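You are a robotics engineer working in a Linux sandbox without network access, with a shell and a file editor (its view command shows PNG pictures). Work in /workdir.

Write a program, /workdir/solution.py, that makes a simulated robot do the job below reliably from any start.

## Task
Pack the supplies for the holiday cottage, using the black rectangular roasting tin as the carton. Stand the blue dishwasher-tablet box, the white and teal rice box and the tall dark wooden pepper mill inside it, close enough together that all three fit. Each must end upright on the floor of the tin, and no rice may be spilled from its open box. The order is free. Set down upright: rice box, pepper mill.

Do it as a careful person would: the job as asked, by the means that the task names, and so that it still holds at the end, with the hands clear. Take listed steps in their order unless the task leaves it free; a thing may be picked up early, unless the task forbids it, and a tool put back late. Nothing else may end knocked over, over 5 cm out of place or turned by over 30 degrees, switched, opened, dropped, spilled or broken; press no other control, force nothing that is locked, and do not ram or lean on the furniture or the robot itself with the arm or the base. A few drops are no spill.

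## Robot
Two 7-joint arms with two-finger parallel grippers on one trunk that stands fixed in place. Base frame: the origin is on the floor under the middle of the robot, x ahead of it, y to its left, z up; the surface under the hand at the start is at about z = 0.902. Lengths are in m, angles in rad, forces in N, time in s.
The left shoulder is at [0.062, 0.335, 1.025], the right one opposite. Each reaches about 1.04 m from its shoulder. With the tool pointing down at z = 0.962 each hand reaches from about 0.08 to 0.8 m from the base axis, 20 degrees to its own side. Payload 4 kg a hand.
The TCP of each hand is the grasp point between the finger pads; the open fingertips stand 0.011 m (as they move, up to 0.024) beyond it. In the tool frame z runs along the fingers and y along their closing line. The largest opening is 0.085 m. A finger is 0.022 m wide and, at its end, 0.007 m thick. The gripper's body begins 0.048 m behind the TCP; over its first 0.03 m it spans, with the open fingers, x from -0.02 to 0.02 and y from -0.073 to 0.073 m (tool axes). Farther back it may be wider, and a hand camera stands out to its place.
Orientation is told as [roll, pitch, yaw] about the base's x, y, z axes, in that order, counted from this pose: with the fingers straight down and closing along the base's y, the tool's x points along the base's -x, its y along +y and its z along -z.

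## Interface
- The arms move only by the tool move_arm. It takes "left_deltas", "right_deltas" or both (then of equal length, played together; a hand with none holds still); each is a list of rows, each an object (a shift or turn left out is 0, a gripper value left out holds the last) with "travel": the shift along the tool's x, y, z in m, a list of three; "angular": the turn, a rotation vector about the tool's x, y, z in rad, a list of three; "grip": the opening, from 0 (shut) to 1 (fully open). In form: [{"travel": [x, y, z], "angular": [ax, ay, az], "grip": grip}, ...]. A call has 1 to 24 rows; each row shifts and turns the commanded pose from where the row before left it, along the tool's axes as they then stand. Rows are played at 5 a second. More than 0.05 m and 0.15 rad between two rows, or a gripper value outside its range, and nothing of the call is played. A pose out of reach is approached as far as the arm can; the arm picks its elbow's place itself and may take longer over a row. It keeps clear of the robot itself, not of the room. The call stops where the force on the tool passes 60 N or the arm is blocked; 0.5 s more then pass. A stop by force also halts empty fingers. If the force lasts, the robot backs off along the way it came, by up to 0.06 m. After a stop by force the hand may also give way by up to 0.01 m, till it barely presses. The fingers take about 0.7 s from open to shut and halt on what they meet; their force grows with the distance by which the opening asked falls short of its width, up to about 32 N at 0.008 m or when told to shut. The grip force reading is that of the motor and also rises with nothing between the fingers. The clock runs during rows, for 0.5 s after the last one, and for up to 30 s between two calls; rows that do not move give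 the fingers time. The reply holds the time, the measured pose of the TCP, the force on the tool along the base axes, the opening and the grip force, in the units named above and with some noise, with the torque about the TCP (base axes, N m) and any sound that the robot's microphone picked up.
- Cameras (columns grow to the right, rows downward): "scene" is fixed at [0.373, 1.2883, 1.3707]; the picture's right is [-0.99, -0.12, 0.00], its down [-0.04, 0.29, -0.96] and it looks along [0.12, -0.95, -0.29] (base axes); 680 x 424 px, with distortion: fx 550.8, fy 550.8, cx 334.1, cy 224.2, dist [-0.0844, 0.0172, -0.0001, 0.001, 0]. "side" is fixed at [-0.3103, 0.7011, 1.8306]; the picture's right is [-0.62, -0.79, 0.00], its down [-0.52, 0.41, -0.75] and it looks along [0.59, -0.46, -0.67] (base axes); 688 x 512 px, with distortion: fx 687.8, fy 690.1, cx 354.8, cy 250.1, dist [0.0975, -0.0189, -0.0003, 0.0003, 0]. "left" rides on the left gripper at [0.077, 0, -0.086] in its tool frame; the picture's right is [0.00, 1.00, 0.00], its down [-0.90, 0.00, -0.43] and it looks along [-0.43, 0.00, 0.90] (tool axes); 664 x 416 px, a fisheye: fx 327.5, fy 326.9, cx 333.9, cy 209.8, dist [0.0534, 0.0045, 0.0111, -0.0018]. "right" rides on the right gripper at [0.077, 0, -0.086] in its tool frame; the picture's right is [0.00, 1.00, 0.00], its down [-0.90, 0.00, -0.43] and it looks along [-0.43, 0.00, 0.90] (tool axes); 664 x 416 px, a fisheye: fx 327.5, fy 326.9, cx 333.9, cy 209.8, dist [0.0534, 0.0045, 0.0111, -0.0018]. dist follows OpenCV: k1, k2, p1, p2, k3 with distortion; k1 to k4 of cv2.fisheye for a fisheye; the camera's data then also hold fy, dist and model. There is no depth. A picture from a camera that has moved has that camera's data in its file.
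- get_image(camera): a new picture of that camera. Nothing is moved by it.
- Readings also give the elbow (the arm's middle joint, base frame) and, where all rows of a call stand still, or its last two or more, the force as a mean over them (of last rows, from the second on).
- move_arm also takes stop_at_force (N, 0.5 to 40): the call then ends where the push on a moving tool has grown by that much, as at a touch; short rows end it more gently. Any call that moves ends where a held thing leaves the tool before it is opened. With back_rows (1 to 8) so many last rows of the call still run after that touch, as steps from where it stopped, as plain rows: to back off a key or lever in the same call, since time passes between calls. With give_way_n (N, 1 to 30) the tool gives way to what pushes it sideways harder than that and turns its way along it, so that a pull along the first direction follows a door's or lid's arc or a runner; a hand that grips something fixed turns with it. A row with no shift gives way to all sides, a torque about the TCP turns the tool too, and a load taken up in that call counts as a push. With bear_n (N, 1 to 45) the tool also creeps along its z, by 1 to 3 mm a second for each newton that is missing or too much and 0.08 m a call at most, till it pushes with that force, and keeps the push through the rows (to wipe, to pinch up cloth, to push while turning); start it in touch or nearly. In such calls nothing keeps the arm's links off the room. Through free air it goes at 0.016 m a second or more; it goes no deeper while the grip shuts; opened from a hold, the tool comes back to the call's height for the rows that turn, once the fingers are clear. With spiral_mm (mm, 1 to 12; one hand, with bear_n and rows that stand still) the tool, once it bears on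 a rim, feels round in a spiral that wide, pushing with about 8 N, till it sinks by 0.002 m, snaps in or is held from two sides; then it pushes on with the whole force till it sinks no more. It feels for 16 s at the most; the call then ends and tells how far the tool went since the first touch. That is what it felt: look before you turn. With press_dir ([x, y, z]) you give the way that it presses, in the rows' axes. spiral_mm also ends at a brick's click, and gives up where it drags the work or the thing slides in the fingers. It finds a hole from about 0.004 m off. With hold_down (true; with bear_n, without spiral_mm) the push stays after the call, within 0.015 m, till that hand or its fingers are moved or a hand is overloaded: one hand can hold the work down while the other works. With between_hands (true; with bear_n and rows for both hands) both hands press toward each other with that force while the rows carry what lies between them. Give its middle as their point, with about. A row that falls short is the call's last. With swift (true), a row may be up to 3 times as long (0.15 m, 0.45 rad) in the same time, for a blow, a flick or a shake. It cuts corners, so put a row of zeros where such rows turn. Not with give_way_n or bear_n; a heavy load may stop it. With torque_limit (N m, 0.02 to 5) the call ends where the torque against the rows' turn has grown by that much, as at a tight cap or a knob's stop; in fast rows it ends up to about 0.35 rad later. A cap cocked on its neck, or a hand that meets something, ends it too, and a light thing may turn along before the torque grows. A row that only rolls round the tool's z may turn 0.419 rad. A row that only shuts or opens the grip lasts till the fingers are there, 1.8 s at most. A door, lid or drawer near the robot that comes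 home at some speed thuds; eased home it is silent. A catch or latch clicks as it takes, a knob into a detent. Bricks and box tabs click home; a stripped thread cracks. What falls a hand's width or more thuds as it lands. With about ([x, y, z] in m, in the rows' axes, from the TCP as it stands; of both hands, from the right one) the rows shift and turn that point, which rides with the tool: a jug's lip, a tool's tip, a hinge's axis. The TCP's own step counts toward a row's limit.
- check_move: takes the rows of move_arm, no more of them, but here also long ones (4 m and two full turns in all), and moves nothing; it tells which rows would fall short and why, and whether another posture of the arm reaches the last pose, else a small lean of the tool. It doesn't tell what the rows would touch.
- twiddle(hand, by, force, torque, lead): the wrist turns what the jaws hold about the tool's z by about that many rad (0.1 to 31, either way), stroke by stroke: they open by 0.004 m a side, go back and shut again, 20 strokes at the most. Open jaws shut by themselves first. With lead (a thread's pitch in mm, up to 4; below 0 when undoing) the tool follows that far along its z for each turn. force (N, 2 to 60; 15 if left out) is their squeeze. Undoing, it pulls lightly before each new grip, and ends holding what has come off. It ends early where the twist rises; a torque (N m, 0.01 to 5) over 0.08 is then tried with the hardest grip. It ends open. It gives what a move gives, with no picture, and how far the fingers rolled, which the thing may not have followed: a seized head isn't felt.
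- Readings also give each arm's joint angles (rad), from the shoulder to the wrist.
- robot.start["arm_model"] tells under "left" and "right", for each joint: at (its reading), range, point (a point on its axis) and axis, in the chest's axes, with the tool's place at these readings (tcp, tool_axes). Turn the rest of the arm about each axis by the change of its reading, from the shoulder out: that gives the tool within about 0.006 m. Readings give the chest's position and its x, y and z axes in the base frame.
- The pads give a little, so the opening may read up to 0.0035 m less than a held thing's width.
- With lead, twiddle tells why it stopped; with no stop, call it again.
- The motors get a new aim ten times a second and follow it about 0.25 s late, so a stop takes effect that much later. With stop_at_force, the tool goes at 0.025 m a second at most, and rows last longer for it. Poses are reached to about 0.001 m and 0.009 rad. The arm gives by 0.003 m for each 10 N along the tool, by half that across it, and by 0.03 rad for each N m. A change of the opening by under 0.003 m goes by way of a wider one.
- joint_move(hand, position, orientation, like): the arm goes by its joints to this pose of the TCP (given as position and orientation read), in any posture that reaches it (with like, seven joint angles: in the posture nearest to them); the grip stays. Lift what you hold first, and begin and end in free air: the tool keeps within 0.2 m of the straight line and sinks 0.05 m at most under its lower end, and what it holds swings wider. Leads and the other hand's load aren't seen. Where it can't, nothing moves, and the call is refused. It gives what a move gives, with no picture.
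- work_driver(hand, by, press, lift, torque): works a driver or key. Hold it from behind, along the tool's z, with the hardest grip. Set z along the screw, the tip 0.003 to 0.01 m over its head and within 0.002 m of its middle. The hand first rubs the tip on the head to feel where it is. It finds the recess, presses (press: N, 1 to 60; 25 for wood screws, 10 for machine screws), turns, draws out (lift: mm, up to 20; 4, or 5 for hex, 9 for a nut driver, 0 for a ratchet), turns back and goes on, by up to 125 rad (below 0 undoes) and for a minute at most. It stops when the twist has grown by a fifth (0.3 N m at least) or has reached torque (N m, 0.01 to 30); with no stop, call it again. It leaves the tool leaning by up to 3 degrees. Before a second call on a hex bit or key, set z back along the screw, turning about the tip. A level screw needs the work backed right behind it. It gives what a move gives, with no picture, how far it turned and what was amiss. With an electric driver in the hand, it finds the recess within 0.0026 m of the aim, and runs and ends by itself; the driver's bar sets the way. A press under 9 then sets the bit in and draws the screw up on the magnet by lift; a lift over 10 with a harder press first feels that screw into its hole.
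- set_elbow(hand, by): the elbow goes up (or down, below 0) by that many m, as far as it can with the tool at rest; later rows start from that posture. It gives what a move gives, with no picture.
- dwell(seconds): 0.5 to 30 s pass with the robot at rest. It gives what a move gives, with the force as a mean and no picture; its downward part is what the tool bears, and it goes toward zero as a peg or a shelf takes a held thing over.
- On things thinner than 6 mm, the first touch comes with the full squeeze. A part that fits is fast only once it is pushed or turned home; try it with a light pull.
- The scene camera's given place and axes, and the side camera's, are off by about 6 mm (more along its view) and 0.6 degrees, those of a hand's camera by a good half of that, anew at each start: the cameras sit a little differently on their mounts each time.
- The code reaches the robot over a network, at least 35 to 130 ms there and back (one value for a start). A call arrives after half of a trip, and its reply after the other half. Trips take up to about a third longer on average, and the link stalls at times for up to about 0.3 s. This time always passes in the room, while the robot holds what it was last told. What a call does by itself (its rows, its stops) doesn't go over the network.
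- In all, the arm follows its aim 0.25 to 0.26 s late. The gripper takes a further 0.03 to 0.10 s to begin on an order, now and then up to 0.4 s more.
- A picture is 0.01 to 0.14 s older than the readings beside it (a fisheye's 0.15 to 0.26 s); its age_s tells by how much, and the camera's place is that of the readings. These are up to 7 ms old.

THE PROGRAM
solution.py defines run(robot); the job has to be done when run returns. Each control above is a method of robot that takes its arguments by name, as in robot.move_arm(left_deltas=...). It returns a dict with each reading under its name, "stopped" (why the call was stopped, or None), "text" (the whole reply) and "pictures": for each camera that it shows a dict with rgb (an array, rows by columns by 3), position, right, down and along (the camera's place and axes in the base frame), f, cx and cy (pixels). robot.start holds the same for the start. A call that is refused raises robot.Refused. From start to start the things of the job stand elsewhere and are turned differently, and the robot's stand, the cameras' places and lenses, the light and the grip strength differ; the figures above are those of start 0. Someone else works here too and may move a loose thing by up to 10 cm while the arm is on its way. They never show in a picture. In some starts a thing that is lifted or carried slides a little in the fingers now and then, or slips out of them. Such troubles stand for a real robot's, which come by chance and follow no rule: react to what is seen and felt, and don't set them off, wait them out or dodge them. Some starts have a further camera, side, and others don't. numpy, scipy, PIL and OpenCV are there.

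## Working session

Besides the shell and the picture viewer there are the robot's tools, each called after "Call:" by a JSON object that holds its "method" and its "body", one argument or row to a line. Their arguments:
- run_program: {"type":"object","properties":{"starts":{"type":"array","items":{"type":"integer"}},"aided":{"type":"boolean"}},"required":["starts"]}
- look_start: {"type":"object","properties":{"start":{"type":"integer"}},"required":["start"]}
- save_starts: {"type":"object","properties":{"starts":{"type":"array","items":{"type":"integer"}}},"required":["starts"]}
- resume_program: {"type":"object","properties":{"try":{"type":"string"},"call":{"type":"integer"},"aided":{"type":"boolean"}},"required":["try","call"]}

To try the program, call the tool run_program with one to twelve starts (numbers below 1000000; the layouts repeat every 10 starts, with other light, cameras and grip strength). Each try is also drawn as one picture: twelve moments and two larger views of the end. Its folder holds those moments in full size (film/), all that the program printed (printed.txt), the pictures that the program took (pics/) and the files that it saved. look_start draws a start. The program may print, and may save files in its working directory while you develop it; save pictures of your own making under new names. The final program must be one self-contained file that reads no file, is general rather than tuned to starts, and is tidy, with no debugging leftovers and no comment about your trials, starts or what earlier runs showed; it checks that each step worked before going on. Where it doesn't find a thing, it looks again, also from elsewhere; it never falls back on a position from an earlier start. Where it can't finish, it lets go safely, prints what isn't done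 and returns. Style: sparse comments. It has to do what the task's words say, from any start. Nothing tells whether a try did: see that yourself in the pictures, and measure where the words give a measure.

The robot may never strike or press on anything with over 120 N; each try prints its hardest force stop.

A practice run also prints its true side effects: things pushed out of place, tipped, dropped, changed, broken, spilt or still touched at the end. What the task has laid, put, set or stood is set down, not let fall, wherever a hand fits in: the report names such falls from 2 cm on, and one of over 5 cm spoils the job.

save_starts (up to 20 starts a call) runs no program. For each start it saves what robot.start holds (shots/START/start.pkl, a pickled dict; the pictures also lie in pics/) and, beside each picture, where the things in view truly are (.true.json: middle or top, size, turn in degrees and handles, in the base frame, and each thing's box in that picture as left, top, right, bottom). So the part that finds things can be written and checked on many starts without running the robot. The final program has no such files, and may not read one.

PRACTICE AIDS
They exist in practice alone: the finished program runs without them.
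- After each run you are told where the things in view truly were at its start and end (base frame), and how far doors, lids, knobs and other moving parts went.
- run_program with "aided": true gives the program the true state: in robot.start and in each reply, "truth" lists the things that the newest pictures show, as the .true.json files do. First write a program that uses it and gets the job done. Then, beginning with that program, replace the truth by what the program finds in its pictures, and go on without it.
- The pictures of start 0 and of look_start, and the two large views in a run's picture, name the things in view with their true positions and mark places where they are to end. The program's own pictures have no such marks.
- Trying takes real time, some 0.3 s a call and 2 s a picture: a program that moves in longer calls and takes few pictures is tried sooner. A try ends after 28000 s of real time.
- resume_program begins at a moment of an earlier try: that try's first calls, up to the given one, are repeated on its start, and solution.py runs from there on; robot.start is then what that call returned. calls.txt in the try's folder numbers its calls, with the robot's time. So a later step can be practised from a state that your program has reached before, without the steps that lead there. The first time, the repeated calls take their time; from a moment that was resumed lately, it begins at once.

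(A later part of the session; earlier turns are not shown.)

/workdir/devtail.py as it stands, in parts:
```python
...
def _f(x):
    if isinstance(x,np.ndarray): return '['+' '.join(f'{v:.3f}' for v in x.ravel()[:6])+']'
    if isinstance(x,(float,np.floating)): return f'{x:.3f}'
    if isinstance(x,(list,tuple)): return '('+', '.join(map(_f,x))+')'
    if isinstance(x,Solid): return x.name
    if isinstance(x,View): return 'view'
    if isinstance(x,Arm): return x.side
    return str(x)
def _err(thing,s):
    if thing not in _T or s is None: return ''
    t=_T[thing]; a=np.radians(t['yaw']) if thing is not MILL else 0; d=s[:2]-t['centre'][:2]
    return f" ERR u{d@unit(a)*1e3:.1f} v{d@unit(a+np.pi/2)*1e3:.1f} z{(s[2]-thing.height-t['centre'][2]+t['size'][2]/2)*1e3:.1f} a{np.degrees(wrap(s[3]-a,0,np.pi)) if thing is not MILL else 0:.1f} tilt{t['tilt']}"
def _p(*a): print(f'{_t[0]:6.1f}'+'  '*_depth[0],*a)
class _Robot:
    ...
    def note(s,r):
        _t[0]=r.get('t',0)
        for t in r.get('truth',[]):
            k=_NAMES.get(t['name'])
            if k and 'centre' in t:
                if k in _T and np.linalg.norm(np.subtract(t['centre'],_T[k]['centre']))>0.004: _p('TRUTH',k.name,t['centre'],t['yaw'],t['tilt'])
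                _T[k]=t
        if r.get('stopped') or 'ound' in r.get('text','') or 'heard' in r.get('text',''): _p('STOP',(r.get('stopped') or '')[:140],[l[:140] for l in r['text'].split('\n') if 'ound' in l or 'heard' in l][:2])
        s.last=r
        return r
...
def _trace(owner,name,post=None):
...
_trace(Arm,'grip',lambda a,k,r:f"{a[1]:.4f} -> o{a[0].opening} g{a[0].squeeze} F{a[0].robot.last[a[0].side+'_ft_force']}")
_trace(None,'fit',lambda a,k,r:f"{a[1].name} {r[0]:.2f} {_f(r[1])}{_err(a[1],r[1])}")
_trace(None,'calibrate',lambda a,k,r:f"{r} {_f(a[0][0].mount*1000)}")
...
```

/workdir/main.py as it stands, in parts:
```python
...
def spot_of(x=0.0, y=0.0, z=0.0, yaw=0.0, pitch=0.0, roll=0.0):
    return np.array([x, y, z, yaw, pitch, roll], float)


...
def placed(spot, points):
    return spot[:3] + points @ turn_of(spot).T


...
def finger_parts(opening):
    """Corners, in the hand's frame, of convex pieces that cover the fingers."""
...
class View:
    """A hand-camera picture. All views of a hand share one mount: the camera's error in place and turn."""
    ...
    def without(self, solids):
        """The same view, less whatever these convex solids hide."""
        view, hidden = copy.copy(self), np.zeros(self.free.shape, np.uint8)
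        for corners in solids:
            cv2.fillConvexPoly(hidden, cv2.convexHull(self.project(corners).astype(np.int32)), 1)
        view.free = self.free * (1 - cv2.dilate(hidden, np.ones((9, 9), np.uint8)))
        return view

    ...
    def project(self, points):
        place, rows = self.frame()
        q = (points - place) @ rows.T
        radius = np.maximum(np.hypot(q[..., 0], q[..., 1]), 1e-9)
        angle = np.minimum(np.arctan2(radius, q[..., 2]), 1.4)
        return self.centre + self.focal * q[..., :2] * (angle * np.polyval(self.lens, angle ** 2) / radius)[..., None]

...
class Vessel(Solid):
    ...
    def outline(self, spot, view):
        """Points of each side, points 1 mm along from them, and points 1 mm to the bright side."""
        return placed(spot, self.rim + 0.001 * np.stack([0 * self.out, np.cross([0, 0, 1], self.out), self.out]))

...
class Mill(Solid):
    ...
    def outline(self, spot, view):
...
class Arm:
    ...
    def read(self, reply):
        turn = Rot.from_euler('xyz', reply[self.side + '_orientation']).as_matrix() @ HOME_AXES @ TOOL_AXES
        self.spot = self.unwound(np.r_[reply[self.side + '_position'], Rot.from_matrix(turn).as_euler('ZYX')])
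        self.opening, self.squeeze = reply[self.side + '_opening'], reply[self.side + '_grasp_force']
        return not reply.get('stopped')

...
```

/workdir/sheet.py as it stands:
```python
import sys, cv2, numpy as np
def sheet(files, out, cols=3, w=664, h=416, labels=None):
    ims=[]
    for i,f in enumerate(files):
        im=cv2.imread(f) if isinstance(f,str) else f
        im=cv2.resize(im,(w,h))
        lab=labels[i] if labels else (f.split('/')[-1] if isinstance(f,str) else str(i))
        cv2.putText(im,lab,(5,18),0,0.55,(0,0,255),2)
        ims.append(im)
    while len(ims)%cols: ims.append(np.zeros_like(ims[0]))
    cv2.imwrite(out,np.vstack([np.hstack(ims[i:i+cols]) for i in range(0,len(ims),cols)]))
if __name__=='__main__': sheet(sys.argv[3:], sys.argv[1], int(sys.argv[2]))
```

```bash
cd /workdir; cut -c1-170 runs/006_start0/dev.txt | tail -n +151 | grep -v -E "look #|update|packed|locate" | awk '/ fit /{if(prev~/ fit /)next} {print; prev=$0}' | sed 's/  */ /g'
```

```text
 0.0 fit rice box 1.00 [0.343 0.149 1.103 -1.572 0.002 0.002] ERR u-0.3 v0.8 z0.5 a-0.1 tilt0
 0.0 carry slide [-0.181 0.000 0.125 0.000 0.000 0.000]
 0.0 enter (rice box, [0.345 0.150 1.083 -1.571 0.000 0.000]) 
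 152.0 TRUTH rice box [0.345, 0.151, 1.08] 90.0 0
 152.0 go left [0.345 0.151 1.136 -1.571 -0.197 -0.000] off m5.7 F[-0.1, -0.5, -1.0] o0.0475 g15.3
 0.0 fit rice box 1.00 [0.343 0.150 1.167 -1.573 0.001 0.002] ERR u-0.5 v1.6 z0.3 a-0.1 tilt0
 0.0 carry slide [-0.405 0.000 0.105 0.000 0.000 0.000]
 156.4 TRUTH rice box [0.339, 0.393, 1.08] 91.0 0
 156.4 go left [0.339 0.394 1.136 -1.570 -0.197 0.000] off m4.1 F[-0.2, 0.4, -0.5] o0.0475 g15.8
 0.0 fit rice box 1.00 [0.338 0.393 1.168 -1.565 0.010 0.002] ERR u-0.3 v1.0 z1.0 a-0.7 tilt0
 0.0 carry slide [0.038 0.000 -0.060 0.000 0.000 0.000]
 0.0 fit roasting tin 0.00 [0.430 0.390 0.969 0.000 0.000 0.000] ERR u-0.3 v-0.5 z-1.1 a0.0 tilt0
 158.8 go left [0.339 0.394 1.135 -1.570 -0.197 0.000] off m4.1 F[0.0, 0.0, -0.3] o0.0475 g15.6
 0.0 fit rice box 1.00 [0.339 0.394 1.166 -1.574 0.009 -0.007] ERR u-0.2 v0.8 z0.9 a-0.2 tilt0
 0.0 carry slide [-0.043 0.000 0.162 0.000 0.000 0.000]
 0.0 lower ([0.340 0.393 1.079 -1.570 0.000 0.000]) 
 163.3 TRUTH rice box [0.34, 0.394, 1.009] 91.0 0
 163.3 go left [0.339 0.394 1.066 -1.570 -0.197 0.000] 3 off m4.6 F[-0.2, -0.2, -1.4] o0.0475 g15.3
 165.8 TRUTH rice box [0.34, 0.392, 0.993] 91.0 0
 165.8 STOP stopped in row 9 (left hand): the force on the tool changed by as much as was asked; the commanded pose now lies on the row's line, as far a []
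 165.8 go left [0.339 0.394 1.023 -1.570 -0.197 0.000] 3 off [0.300 -1.428 27.095 4.343 -4 2] m4.6 F[0.2, 0.0, -1.5] o0.0475 g16.0
 165.8 -> lower 0.002
 165.8 release () 
 167.2 grip 0.0580 -> o0.0577 g0.1 F[-0.2, 0.1, 1.1]
 170.0 go left [0.340 0.392 1.125 -1.566 -0.201 0.002] off m4.5 F[0.4, -0.4, -0.7] o0.0577 g0.0
 170.0 -> enter True
 172.2 go left [0.340 0.394 1.270 -1.566 -0.189 0.061] off m0.4 F[-0.3, 0.6, 0.4] o0.0577 g0.1
 176.3 go left [0.385 0.385 1.270 0.152 -0.445 0.000] off m5.4 F[-0.2, -0.3, 0.2] o0.0852 g0.0
 0.0 fit roasting tin 1.00 [0.429 0.391 0.970 0.000 -0.000 -0.000] ERR u-0.6 v1.1 z-0.3 a0.0 tilt0
 0.0 pack (tablet box) 
 178.6 go left [0.450 0.330 1.270 0.000 -0.450 0.000] off m5.8 F[0.2, -0.2, 1.5] o0.0852 g0.0
 180.8 go right [0.573 -0.296 1.270 0.074 -0.445 0.000] off [-2.011 -0.265 -0.100 -1.044 -2 -3] m4.3 F[0.4, 0.5, 0.3] o0.0851 g0.1
 0.0 fit tablet box 1.00 [0.613 -0.293 1.078 -1.377 0.000 -0.000] ERR u3.5 v-0.5 z-4.0 a0.1 tilt1
 0.0 to_ledge (tablet box) 
 0.0 box_grasp tablet box (0.088, [0.613 -0.293 1.078 -1.377 0.000 0.000], [0.000 0.000 -0.032 0.000 -0.200 0.000], 0.085)
 0.0 pick (tablet box, [0.613 -0.293 1.078 -1.377 0.000 0.000], [0.000 0.000 -0.032 0.000 -0.200 0.000], 0.085) 
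 184.7 go right [0.613 -0.293 1.270 -1.377 -0.226 0.218] off m0.5 F[-0.6, -0.2, 0.7] o0.0851 g0.1
 193.2 go right [0.613 -0.293 1.113 -1.377 -0.200 0.000] 5 off m3.0 F[-0.6, -0.3, 0.0] o0.0851 g0.1
 0.0 fit tablet box 0.98 [0.613 -0.292 1.080 -1.380 -0.000 -0.000] ERR u4.9 v-0.7 z-1.1 a-0.1 tilt1
 194.9 go right [0.613 -0.292 1.104 -1.380 -0.200 0.000] off m3.2 F[0.5, 0.4, 0.2] o0.0851 g0.1
 199.3 go right [0.613 -0.292 1.048 -1.380 -0.200 0.000] 3 off m4.8 F[0.5, -0.5, 0.7] o0.0851 g0.0
 200.9 grip 0.0650 -> o0.0711 g18.5 F[0.2, -0.7, 2.2]
 0.0 fit tablet box 1.00 [0.613 -0.292 1.080 -1.380 0.004 0.006] ERR u4.5 v-1.2 z-1.2 a-0.1 tilt1
 0.0 -> pick True
 0.0 route tablet box (0.022, ([0.584 -0.300 1.088 -1.380 0.000 0.000], [0.345 -0.300 1.088 -1.571 0.000 0.000], [0.345 -0.020 1.088 -1.571 0.000 0.000]))
 203.2 TRUTH tablet box [0.613, -0.297, 1.019] 101.0 1
 203.2 go right [0.613 -0.293 1.076 -1.380 -0.201 0.000] off m4.0 F[0.4, 0.4, -2.7] o0.0709 g18.2
 0.0 fit tablet box 1.00 [0.614 -0.291 1.107 -1.378 0.005 -0.007] ERR u5.2 v-2.4 z-1.4 a0.0 tilt1
 0.0 carry slide [-0.015 0.000 -0.250 0.000 0.000 0.000]
 207.9 TRUTH tablet box [0.345, -0.307, 1.018] 90.0 1
 207.9 go right [0.345 -0.301 1.076 -1.571 -0.201 -0.000] off [0.300 -2.131 -1.417 2.204 -1 3] m5.0 F[-0.3, 0.0, -2.4] o0.0709 g18.0
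 0.0 fit tablet box 0.92 [0.346 -0.302 1.106 -1.567 0.001 0.003] ERR u4.8 v-1.5 z-1.6 a0.2 tilt1
 0.0 carry slide [0.003 0.000 0.079 0.000 0.000 0.000]
 212.6 TRUTH tablet box [0.344, -0.024, 1.019] 90.0 1
 212.6 go right [0.345 -0.021 1.076 -1.571 -0.201 -0.000] off m2.0 F[0.0, -1.2, -1.6] o0.0709 g17.4
 0.0 fit tablet box 0.97 [0.345 -0.019 1.107 -1.568 0.006 0.003] ERR u5.2 v-1.6 z-1.4 a0.1 tilt1
 0.0 carry slide [0.194 0.000 -0.063 0.000 0.000 0.000]
 0.0 lower ([0.345 -0.020 1.088 -1.571 0.000 0.000]) 
 215.7 TRUTH tablet box [0.345, -0.026, 1.001] 90.0 1
 215.7 STOP stopped in row 11 (right hand): the force on the tool changed by as much as was asked; the commanded pose now lies on the row's line, as far []
 215.7 go right [0.345 -0.021 1.031 -1.571 -0.201 -0.000] 3 off [-0.100 -0.673 26.396 2.204 -1 3] m2.0 F[-0.1, 0.5, -1.5] o0.0709 g17.4
 215.7 -> lower 0.001
 215.7 release () 
 217.1 grip 0.0810 -> o0.0813 g0.1 F[-0.6, 0.4, 0.7]
 219.9 go right [0.345 -0.022 1.133 -1.569 -0.202 0.003] off m2.0 F[0.7, 0.0, -0.1] o0.0813 g0.1
 222.1 go right [0.345 -0.022 1.270 -1.569 -0.039 0.151] off m0.4 F[0.8, 0.4, 0.1] o0.0813 g0.1
 227.3 go right [0.317 -0.051 1.270 0.839 -0.445 0.000] off m5.7 F[0.0, 0.2, -0.4] o0.0852 g0.0
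 0.0 fit tablet box 1.00 [0.346 -0.024 1.087 -1.560 0.000 -0.000] ERR u3.2 v-0.6 z-2.0 a0.6 tilt0
 230.5 go right [0.450 -0.330 1.270 0.000 -0.450 0.000] off m5.8 F[-0.3, 0.3, 0.5] o0.0852 g0.0
 232.5 go left [0.385 0.384 1.270 0.151 -0.445 0.000] off m5.4 F[0.3, 0.7, 0.7] o0.0852 g0.0
 0.0 fit roasting tin 1.00 [0.429 0.391 0.970 0.000 0.000 0.000] ERR u-0.6 v1.2 z-0.4 a0.0 tilt0
 236.1 go left [0.320 0.009 1.270 -0.902 -0.445 0.000] off m5.8 F[-0.1, 1.1, 0.0] o0.0852 g0.0
 0.0 fit tablet box 1.00 [0.346 -0.024 1.088 -1.560 -0.000 -0.000] ERR u2.7 v-0.6 z-0.3 a0.6 tilt0
 0.0 to_tin (tablet box) 
 0.0 box_grasp tablet box (0.021, [0.346 -0.024 1.088 -1.560 0.000 0.000], [0.000 0.000 -0.032 0.000 -0.200 0.000], 0.085)
 0.0 pick (tablet box, [0.346 -0.024 1.088 -1.560 0.000 0.000], [0.000 0.000 -0.032 0.000 -0.200 0.000], 0.085) 
 238.9 go left [0.346 -0.024 1.270 -1.560 -0.200 0.000] off m1.2 F[0.3, 0.2, 0.2] o0.0852 g0.0
 246.9 go left [0.346 -0.024 1.123 -1.560 -0.200 0.000] 5 off m6.4 F[-0.2, -0.3, 0.7] o0.0852 g0.1
 0.0 fit tablet box 1.00 [0.345 -0.025 1.091 -1.562 0.000 -0.000] ERR u2.5 v-0.3 z2.1 a0.5 tilt0
 248.7 go left [0.345 -0.025 1.115 -1.562 -0.200 -0.000] off m6.7 F[0.5, -0.4, 0.5] o0.0852 g0.2
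 253.1 go left [0.345 -0.025 1.059 -1.562 -0.200 -0.000] 3 off m8.4 F[0.2, 0.0, -0.6] o0.0852 g0.0
 254.7 grip 0.0650 -> o0.0706 g18.2 F[0.6, 1.6, 1.0]
 0.0 fit tablet box 0.97 [0.346 -0.024 1.090 -1.565 0.014 0.005] ERR u2.9 v-0.5 z0.7 a0.3 tilt0
 0.0 -> pick True
 256.7 TRUTH tablet box [0.345, -0.027, 1.019] 90.0 0
 256.7 go left [0.345 -0.025 1.079 -1.562 -0.202 0.000] off m7.8 F[-0.5, 0.4, -1.9] o0.0706 g18.4
 0.0 fit tablet box 0.97 [0.346 -0.025 1.110 -1.566 0.012 -0.003] ERR u2.2 v-1.3 z1.3 a0.3 tilt0
 0.0 carry slide [-0.252 0.000 -0.008 0.000 0.000 0.000]
 260.1 TRUTH tablet box [0.344, 0.147, 1.018] 90.0 0
 260.1 go left [0.345 0.150 1.076 -1.571 -0.202 -0.000] off m7.6 F[0.8, 0.6, -2.2] o0.0706 g18.3
 0.0 fit tablet box 0.96 [0.345 0.149 1.108 -1.566 0.013 -0.003] ERR u2.0 v-1.1 z0.9 a0.3 tilt0
 0.0 carry slide [-0.621 0.000 0.677 0.000 0.000 0.000]
 0.0 enter (tablet box, [0.345 0.150 1.088 -1.571 0.000 0.000]) 
 262.6 TRUTH tablet box [0.344, 0.149, 1.08] 90.0 0
 262.6 go left [0.345 0.150 1.141 -1.571 -0.202 -0.000] off m5.5 F[0.2, 0.5, -1.2] o0.0706 g18.6
 0.0 fit tablet box 0.96 [0.345 0.152 1.170 -1.575 0.015 0.005] ERR u2.8 v-0.7 z0.9 a-0.2 tilt0
 0.0 carry slide [-0.016 0.000 0.291 0.000 0.000 0.000]
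 267.4 TRUTH tablet box [0.461, 0.21, 1.082] 180.0 0
 267.4 go left [0.459 0.210 1.140 0.000 -0.202 -0.000] off m6.6 F[0.6, 0.0, -1.8] o0.0706 g18.2
 0.0 fit tablet box 0.91 [0.458 0.211 1.174 0.002 0.016 -0.000] ERR u3.2 v-1.2 z2.3 a0.1 tilt0
 0.0 carry slide [0.466 0.000 -0.392 0.000 0.000 0.000]
 0.0 fit roasting tin 0.00 [0.430 0.390 0.970 0.002 0.000 -0.000] ERR u-0.5 v0.2 z-0.4 a0.1 tilt0
 271.1 TRUTH tablet box [0.46, 0.359, 1.08] -180.0 0
 271.1 go left [0.459 0.360 1.140 0.000 -0.202 -0.000] off m6.8 F[-0.1, 0.6, -1.5] o0.0706 g18.6
 0.0 fit tablet box 0.97 [0.457 0.361 1.171 0.006 0.015 -0.000] ERR u3.2 v-1.5 z1.8 a0.4 tilt0
 0.0 carry slide [0.406 0.000 0.316 0.000 0.000 0.000]
 0.0 lower ([0.458 0.360 1.084 0.000 0.000 0.000]) 
 275.7 TRUTH tablet box [0.462, 0.361, 1.011] -180.0 0
 275.7 go left [0.459 0.360 1.070 0.000 -0.202 -0.000] 3 off m9.0 F[0.7, 0.4, -1.9] o0.0706 g18.8
 278.0 TRUTH tablet box [0.463, 0.361, 0.996] -180.0 0
 278.0 STOP stopped in row 9 (left hand): the force on the tool changed by as much as was asked; the commanded pose now lies on the row's line, as far a []
 278.0 go left [0.459 0.360 1.027 0.000 -0.202 -0.000] 3 off [1.850 0.634 27.546 3.186 0 -0] m10.2 F[0.0, 1.2, -0.5] o0.0706 g18.5
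 278.0 -> lower 0.003
 278.0 release () 
 279.4 grip 0.0810 -> o0.0809 g0.1 F[0.7, -0.4, 0.8]
 282.2 go left [0.461 0.361 1.130 -0.005 -0.202 0.002] off m7.1 F[0.9, 1.2, -0.1] o0.0809 g0.1
 282.2 -> enter True
 284.4 go left [0.461 0.361 1.270 -0.005 -0.202 0.002] off m2.4 F[-0.4, -1.0, 0.4] o0.0809 g0.0
 286.5 go left [0.385 0.384 1.270 0.152 -0.445 0.000] off m5.4 F[0.1, -0.3, -0.1] o0.0849 g0.1
 0.0 fit roasting tin 1.00 [0.429 0.391 0.970 0.001 -0.000 -0.000] ERR u-0.6 v1.1 z-0.4 a0.0 tilt0
 0.0 pack (pepper mill) 
 288.4 go left [0.385 0.384 1.270 0.151 -0.445 0.000] off m5.4 F[1.2, 0.4, -0.2] o0.0849 g0.1
 0.0 fit roasting tin 1.00 [0.429 0.391 0.970 0.001 -0.000 -0.000] ERR u-0.8 v1.2 z-0.3 a0.0 tilt0
 291.8 go left [0.716 0.424 1.270 0.135 -0.545 0.000] off m1.0 F[0.4, -0.5, 0.0] o0.0849 g0.2
 0.0 fit pepper mill 1.00 [0.771 0.432 1.123 0.000 0.000 0.000] ERR u-1.0 v0.6 z0.8 a0.0 tilt0
 0.0 to_tin (pepper mill) 
 0.0 pick (pepper mill, [0.771 0.432 1.123 0.000 0.000 0.000], [0.000 0.000 -0.045 0.000 -0.600 0.000], 0.062) 
 293.8 go left [0.741 0.432 1.270 0.000 -0.600 0.000] off m0.8 F[-0.6, 0.6, -0.7] o0.0849 g0.1
 300.4 go left [0.741 0.432 1.158 0.000 -0.600 0.000] 5 off m4.5 F[0.8, -0.2, -0.8] o0.062 g0.2
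 0.0 fit pepper mill 1.00 [0.771 0.431 1.123 0.000 0.000 0.000] ERR u-0.8 v0.2 z0.5 a0.0 tilt0
 307.0 go left [0.771 0.431 1.078 0.000 -0.600 0.000] 3 off m5.4 F[-0.3, -0.2, -0.5] o0.062 g0.1
 308.4 grip 0.0350 -> o0.0449 g26.4 F[-0.7, 0.3, -0.5]
 0.0 fit pepper mill 1.00 [0.771 0.430 1.124 0.006 0.000 0.000] ERR u-0.5 v-0.5 z0.7 a0.0 tilt0
 0.0 -> pick True
 310.4 TRUTH pepper mill [0.771, 0.432, 1.001] -90.0 0
 310.4 go left [0.771 0.431 1.098 0.000 -0.598 0.000] off m4.9 F[0.6, -0.1, -2.5] o0.0449 g26.9
 0.0 fit pepper mill 0.97 [0.771 0.431 1.144 0.006 0.000 0.000] ERR u-0.2 v-0.6 z1.7 a0.0 tilt0
 0.0 carry slide [-0.441 0.000 -0.107 0.000 0.000 0.000]
 0.0 enter (pepper mill, [0.771 0.431 1.123 0.000 0.000 0.000]) 
 313.8 TRUTH pepper mill [0.772, 0.43, 1.132] -91.0 0
 313.8 go left [0.770 0.431 1.228 0.000 -0.598 0.000] off m1.1 F[1.3, 0.0, -2.0] o0.0449 g26.7
 0.0 fit pepper mill 0.95 [0.772 0.430 1.275 -0.004 -0.001 -0.000] ERR u-0.3 v-0.4 z1.6 a0.0 tilt0
 0.0 carry slide [-0.166 0.000 -0.480 0.000 0.000 0.000]
 318.0 TRUTH pepper mill [0.56, 0.432, 1.13] -122.0 0
 318.0 go left [0.559 0.433 1.228 -0.549 -0.598 0.000] off m6.2 F[-0.5, -0.7, -1.9] o0.0449 g26.8
 0.0 fit pepper mill 0.97 [0.560 0.432 1.272 -0.548 0.001 -0.001] ERR u-0.4 v-0.1 z1.4 a0.0 tilt0
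 0.0 carry slide [-0.141 0.000 -0.583 0.000 0.000 0.000]
 0.0 fit roasting tin 0.00 [0.430 0.391 0.970 -0.000 -0.000 -0.000] ERR u-0.2 v0.8 z-0.3 a-0.0 tilt0
 322.4 TRUTH pepper mill [0.493, 0.433, 1.131] -172.0 2
 322.4 go left [0.489 0.433 1.228 -1.449 -0.594 0.040] off m0.4 F[0.4, 0.3, -1.9] o0.0449 g27.0
 0.0 fit pepper mill 0.83 [0.487 0.432 1.274 -1.429 0.004 0.036] ERR u-6.2 v-1.3 z1.5 a0.0 tilt2
 0.0 carry slide [-0.606 0.000 -0.775 0.000 0.000 0.000]
 0.0 lower ([0.489 0.432 1.126 -1.449 0.000 0.000]) 
 328.2 TRUTH pepper mill [0.489, 0.434, 1.014] -173.0 0
 330.0 TRUTH pepper mill [0.488, 0.433, 1.002] -173.0 0
 330.0 go left [0.489 0.433 1.099 -1.449 -0.598 0.000] 3 off m3.5 F[0.7, 0.5, -3.0] o0.0449 g27.0
 332.6 TRUTH pepper mill [0.488, 0.432, 0.986] -173.0 0
 332.6 STOP stopped in row 10 (left hand): the force on the tool changed by as much as was asked; the commanded pose now lies on the row's line, as far []
 332.6 go left [0.489 0.433 1.056 -1.449 -0.598 0.000] 3 off [-1.060 0.335 26.952 2.903 3 2] m4.3 F[-0.6, 0.6, -2.4] o0.0449 g26.6
 332.6 -> lower 0.002
 332.6 release () 
 333.9 grip 0.0550 -> o0.0552 g0.1 F[0.2, 0.5, 0.4]
 336.7 go left [0.488 0.434 1.158 -1.456 -0.595 0.002] off m1.9 F[-0.2, -0.2, 0.0] o0.0552 g0.1
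 336.7 -> enter True
 338.7 go left [0.488 0.434 1.270 -1.456 -0.579 0.141] off m0.4 F[-0.2, 0.3, 0.9] o0.0552 g0.1
 342.8 go left [0.385 0.384 1.270 0.152 -0.445 0.000] off m5.4 F[0.7, -1.3, -0.7] o0.0852 g0.0
 0.0 fit roasting tin 0.00 [0.430 0.391 0.970 0.001 -0.000 -0.000] ERR u-0.2 v1.1 z-0.2 a0.1 tilt0
 346.2 go left [0.380 0.335 1.270 0.852 -0.545 0.000] off m3.1 F[-0.4, 0.5, 0.6] o0.0852 g0.1
 0.0 fit roasting tin 1.00 [0.429 0.391 0.970 0.001 -0.000 0.000] ERR u-0.9 v1.2 z-0.2 a0.1 tilt0
 349.3 go left [0.450 0.330 1.270 0.000 -0.450 0.000] off m5.8 F[0.6, -0.8, -0.1] o0.0852 g0.0
All three stand in the tin.
```

```bash
cd /workdir; python - <<'E'
s=open('devtail.py').read()
s=s.replace("_t[0]=r.get('t',0)","_t[0]=r.get('t',_t[0])")
s=s.replace("""_trace(None,'fit',lambda a,k,r:f"{a[1].name} {r[0]:.2f} {_f(r[1])}{_err(a[1],r[1])}")""",
"""_fit0=fit; _mute=[0]; _sc=[]
def fit(*a,**k):
    r=_fit0(*a,**k)
    if _mute[0]: _sc.append(round(float(r[0]),2))
    else: _p('fit',f"{a[1].name} {r[0]:.2f} {_f(r[1])}{_err(a[1],r[1])}")
    return r
_best0=best_fit
def best_fit(*a,**k):
    _mute[0]=1; _sc.clear()
    r=_best0(*a,**k); _mute[0]=0
    _p('fit',f"{a[1].name} {r[0]:.2f} {_f(r[1])}{_err(a[1],r[1])}",_sc)
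    return r""")
s=s.replace("(r.get('stopped') or '')[:140]","(r.get('stopped') or '')[:70]")
open('devtail.py','w').write(s)
E
cat main.py devtail.py > solution.py; python -c "import solution"
cat > show.py <<'E'
import sys,pickle,cv2,numpy as np
from sheet import sheet
import main as M
def load(run): return pickle.load(open(f'runs/{run}/log.pkl','rb'))
def views(L,i):
    l=L[i]; close=M.View(l['pic'],l['mount'],l['spot']).without([M.placed(l['spot'],M.PALM)])
    return close.without([M.placed(l['spot'],p) for p in M.finger_parts(l['opening'])]),close
TH={t.name:t for t in (M.RICE,M.TABLETS,M.MILL,M.TIN)}
def true_spot(l,name):
    t=l['truth'][name]; T=TH[name]
    return M.spot_of(*t['centre'][:2],t['centre'][2]-t['size'][2]/2+T.height,np.radians(t['yaw']))
def draw(L,i,spots=None,mask=False):
    l=L[i]; v=views(L,i)[0]; im=l['pic']['rgb'][...,::-1].copy()
    if mask: im=(im*(0.4+0.6*v.free[...,None])).astype(np.uint8)
    for n,s in (spots or {}).items():
        for p in v.project(TH[n].outline(s,v)[0]).reshape(-1,2): cv2.circle(im,(int(p[0]),int(p[1])),1,(0,255,0),-1)
    return im
if __name__=='__main__':
    L=load(sys.argv[1]); idx=[int(a) for a in sys.argv[2:]]
    sheet([draw(L,i) for i in idx],'v/s.png',2 if len(idx)<=4 else 3,*((664,416) if len(idx)<=4 else (498,312)),labels=[str(i) for i in idx])
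E
grep -n -B6 "fit roasting tin 0.00" runs/006_start0/dev.txt | grep "look #"; python show.py 006_start0 13 25 39 40 47 50 51 52 53
```

```text
469-   0.0     look #53
```

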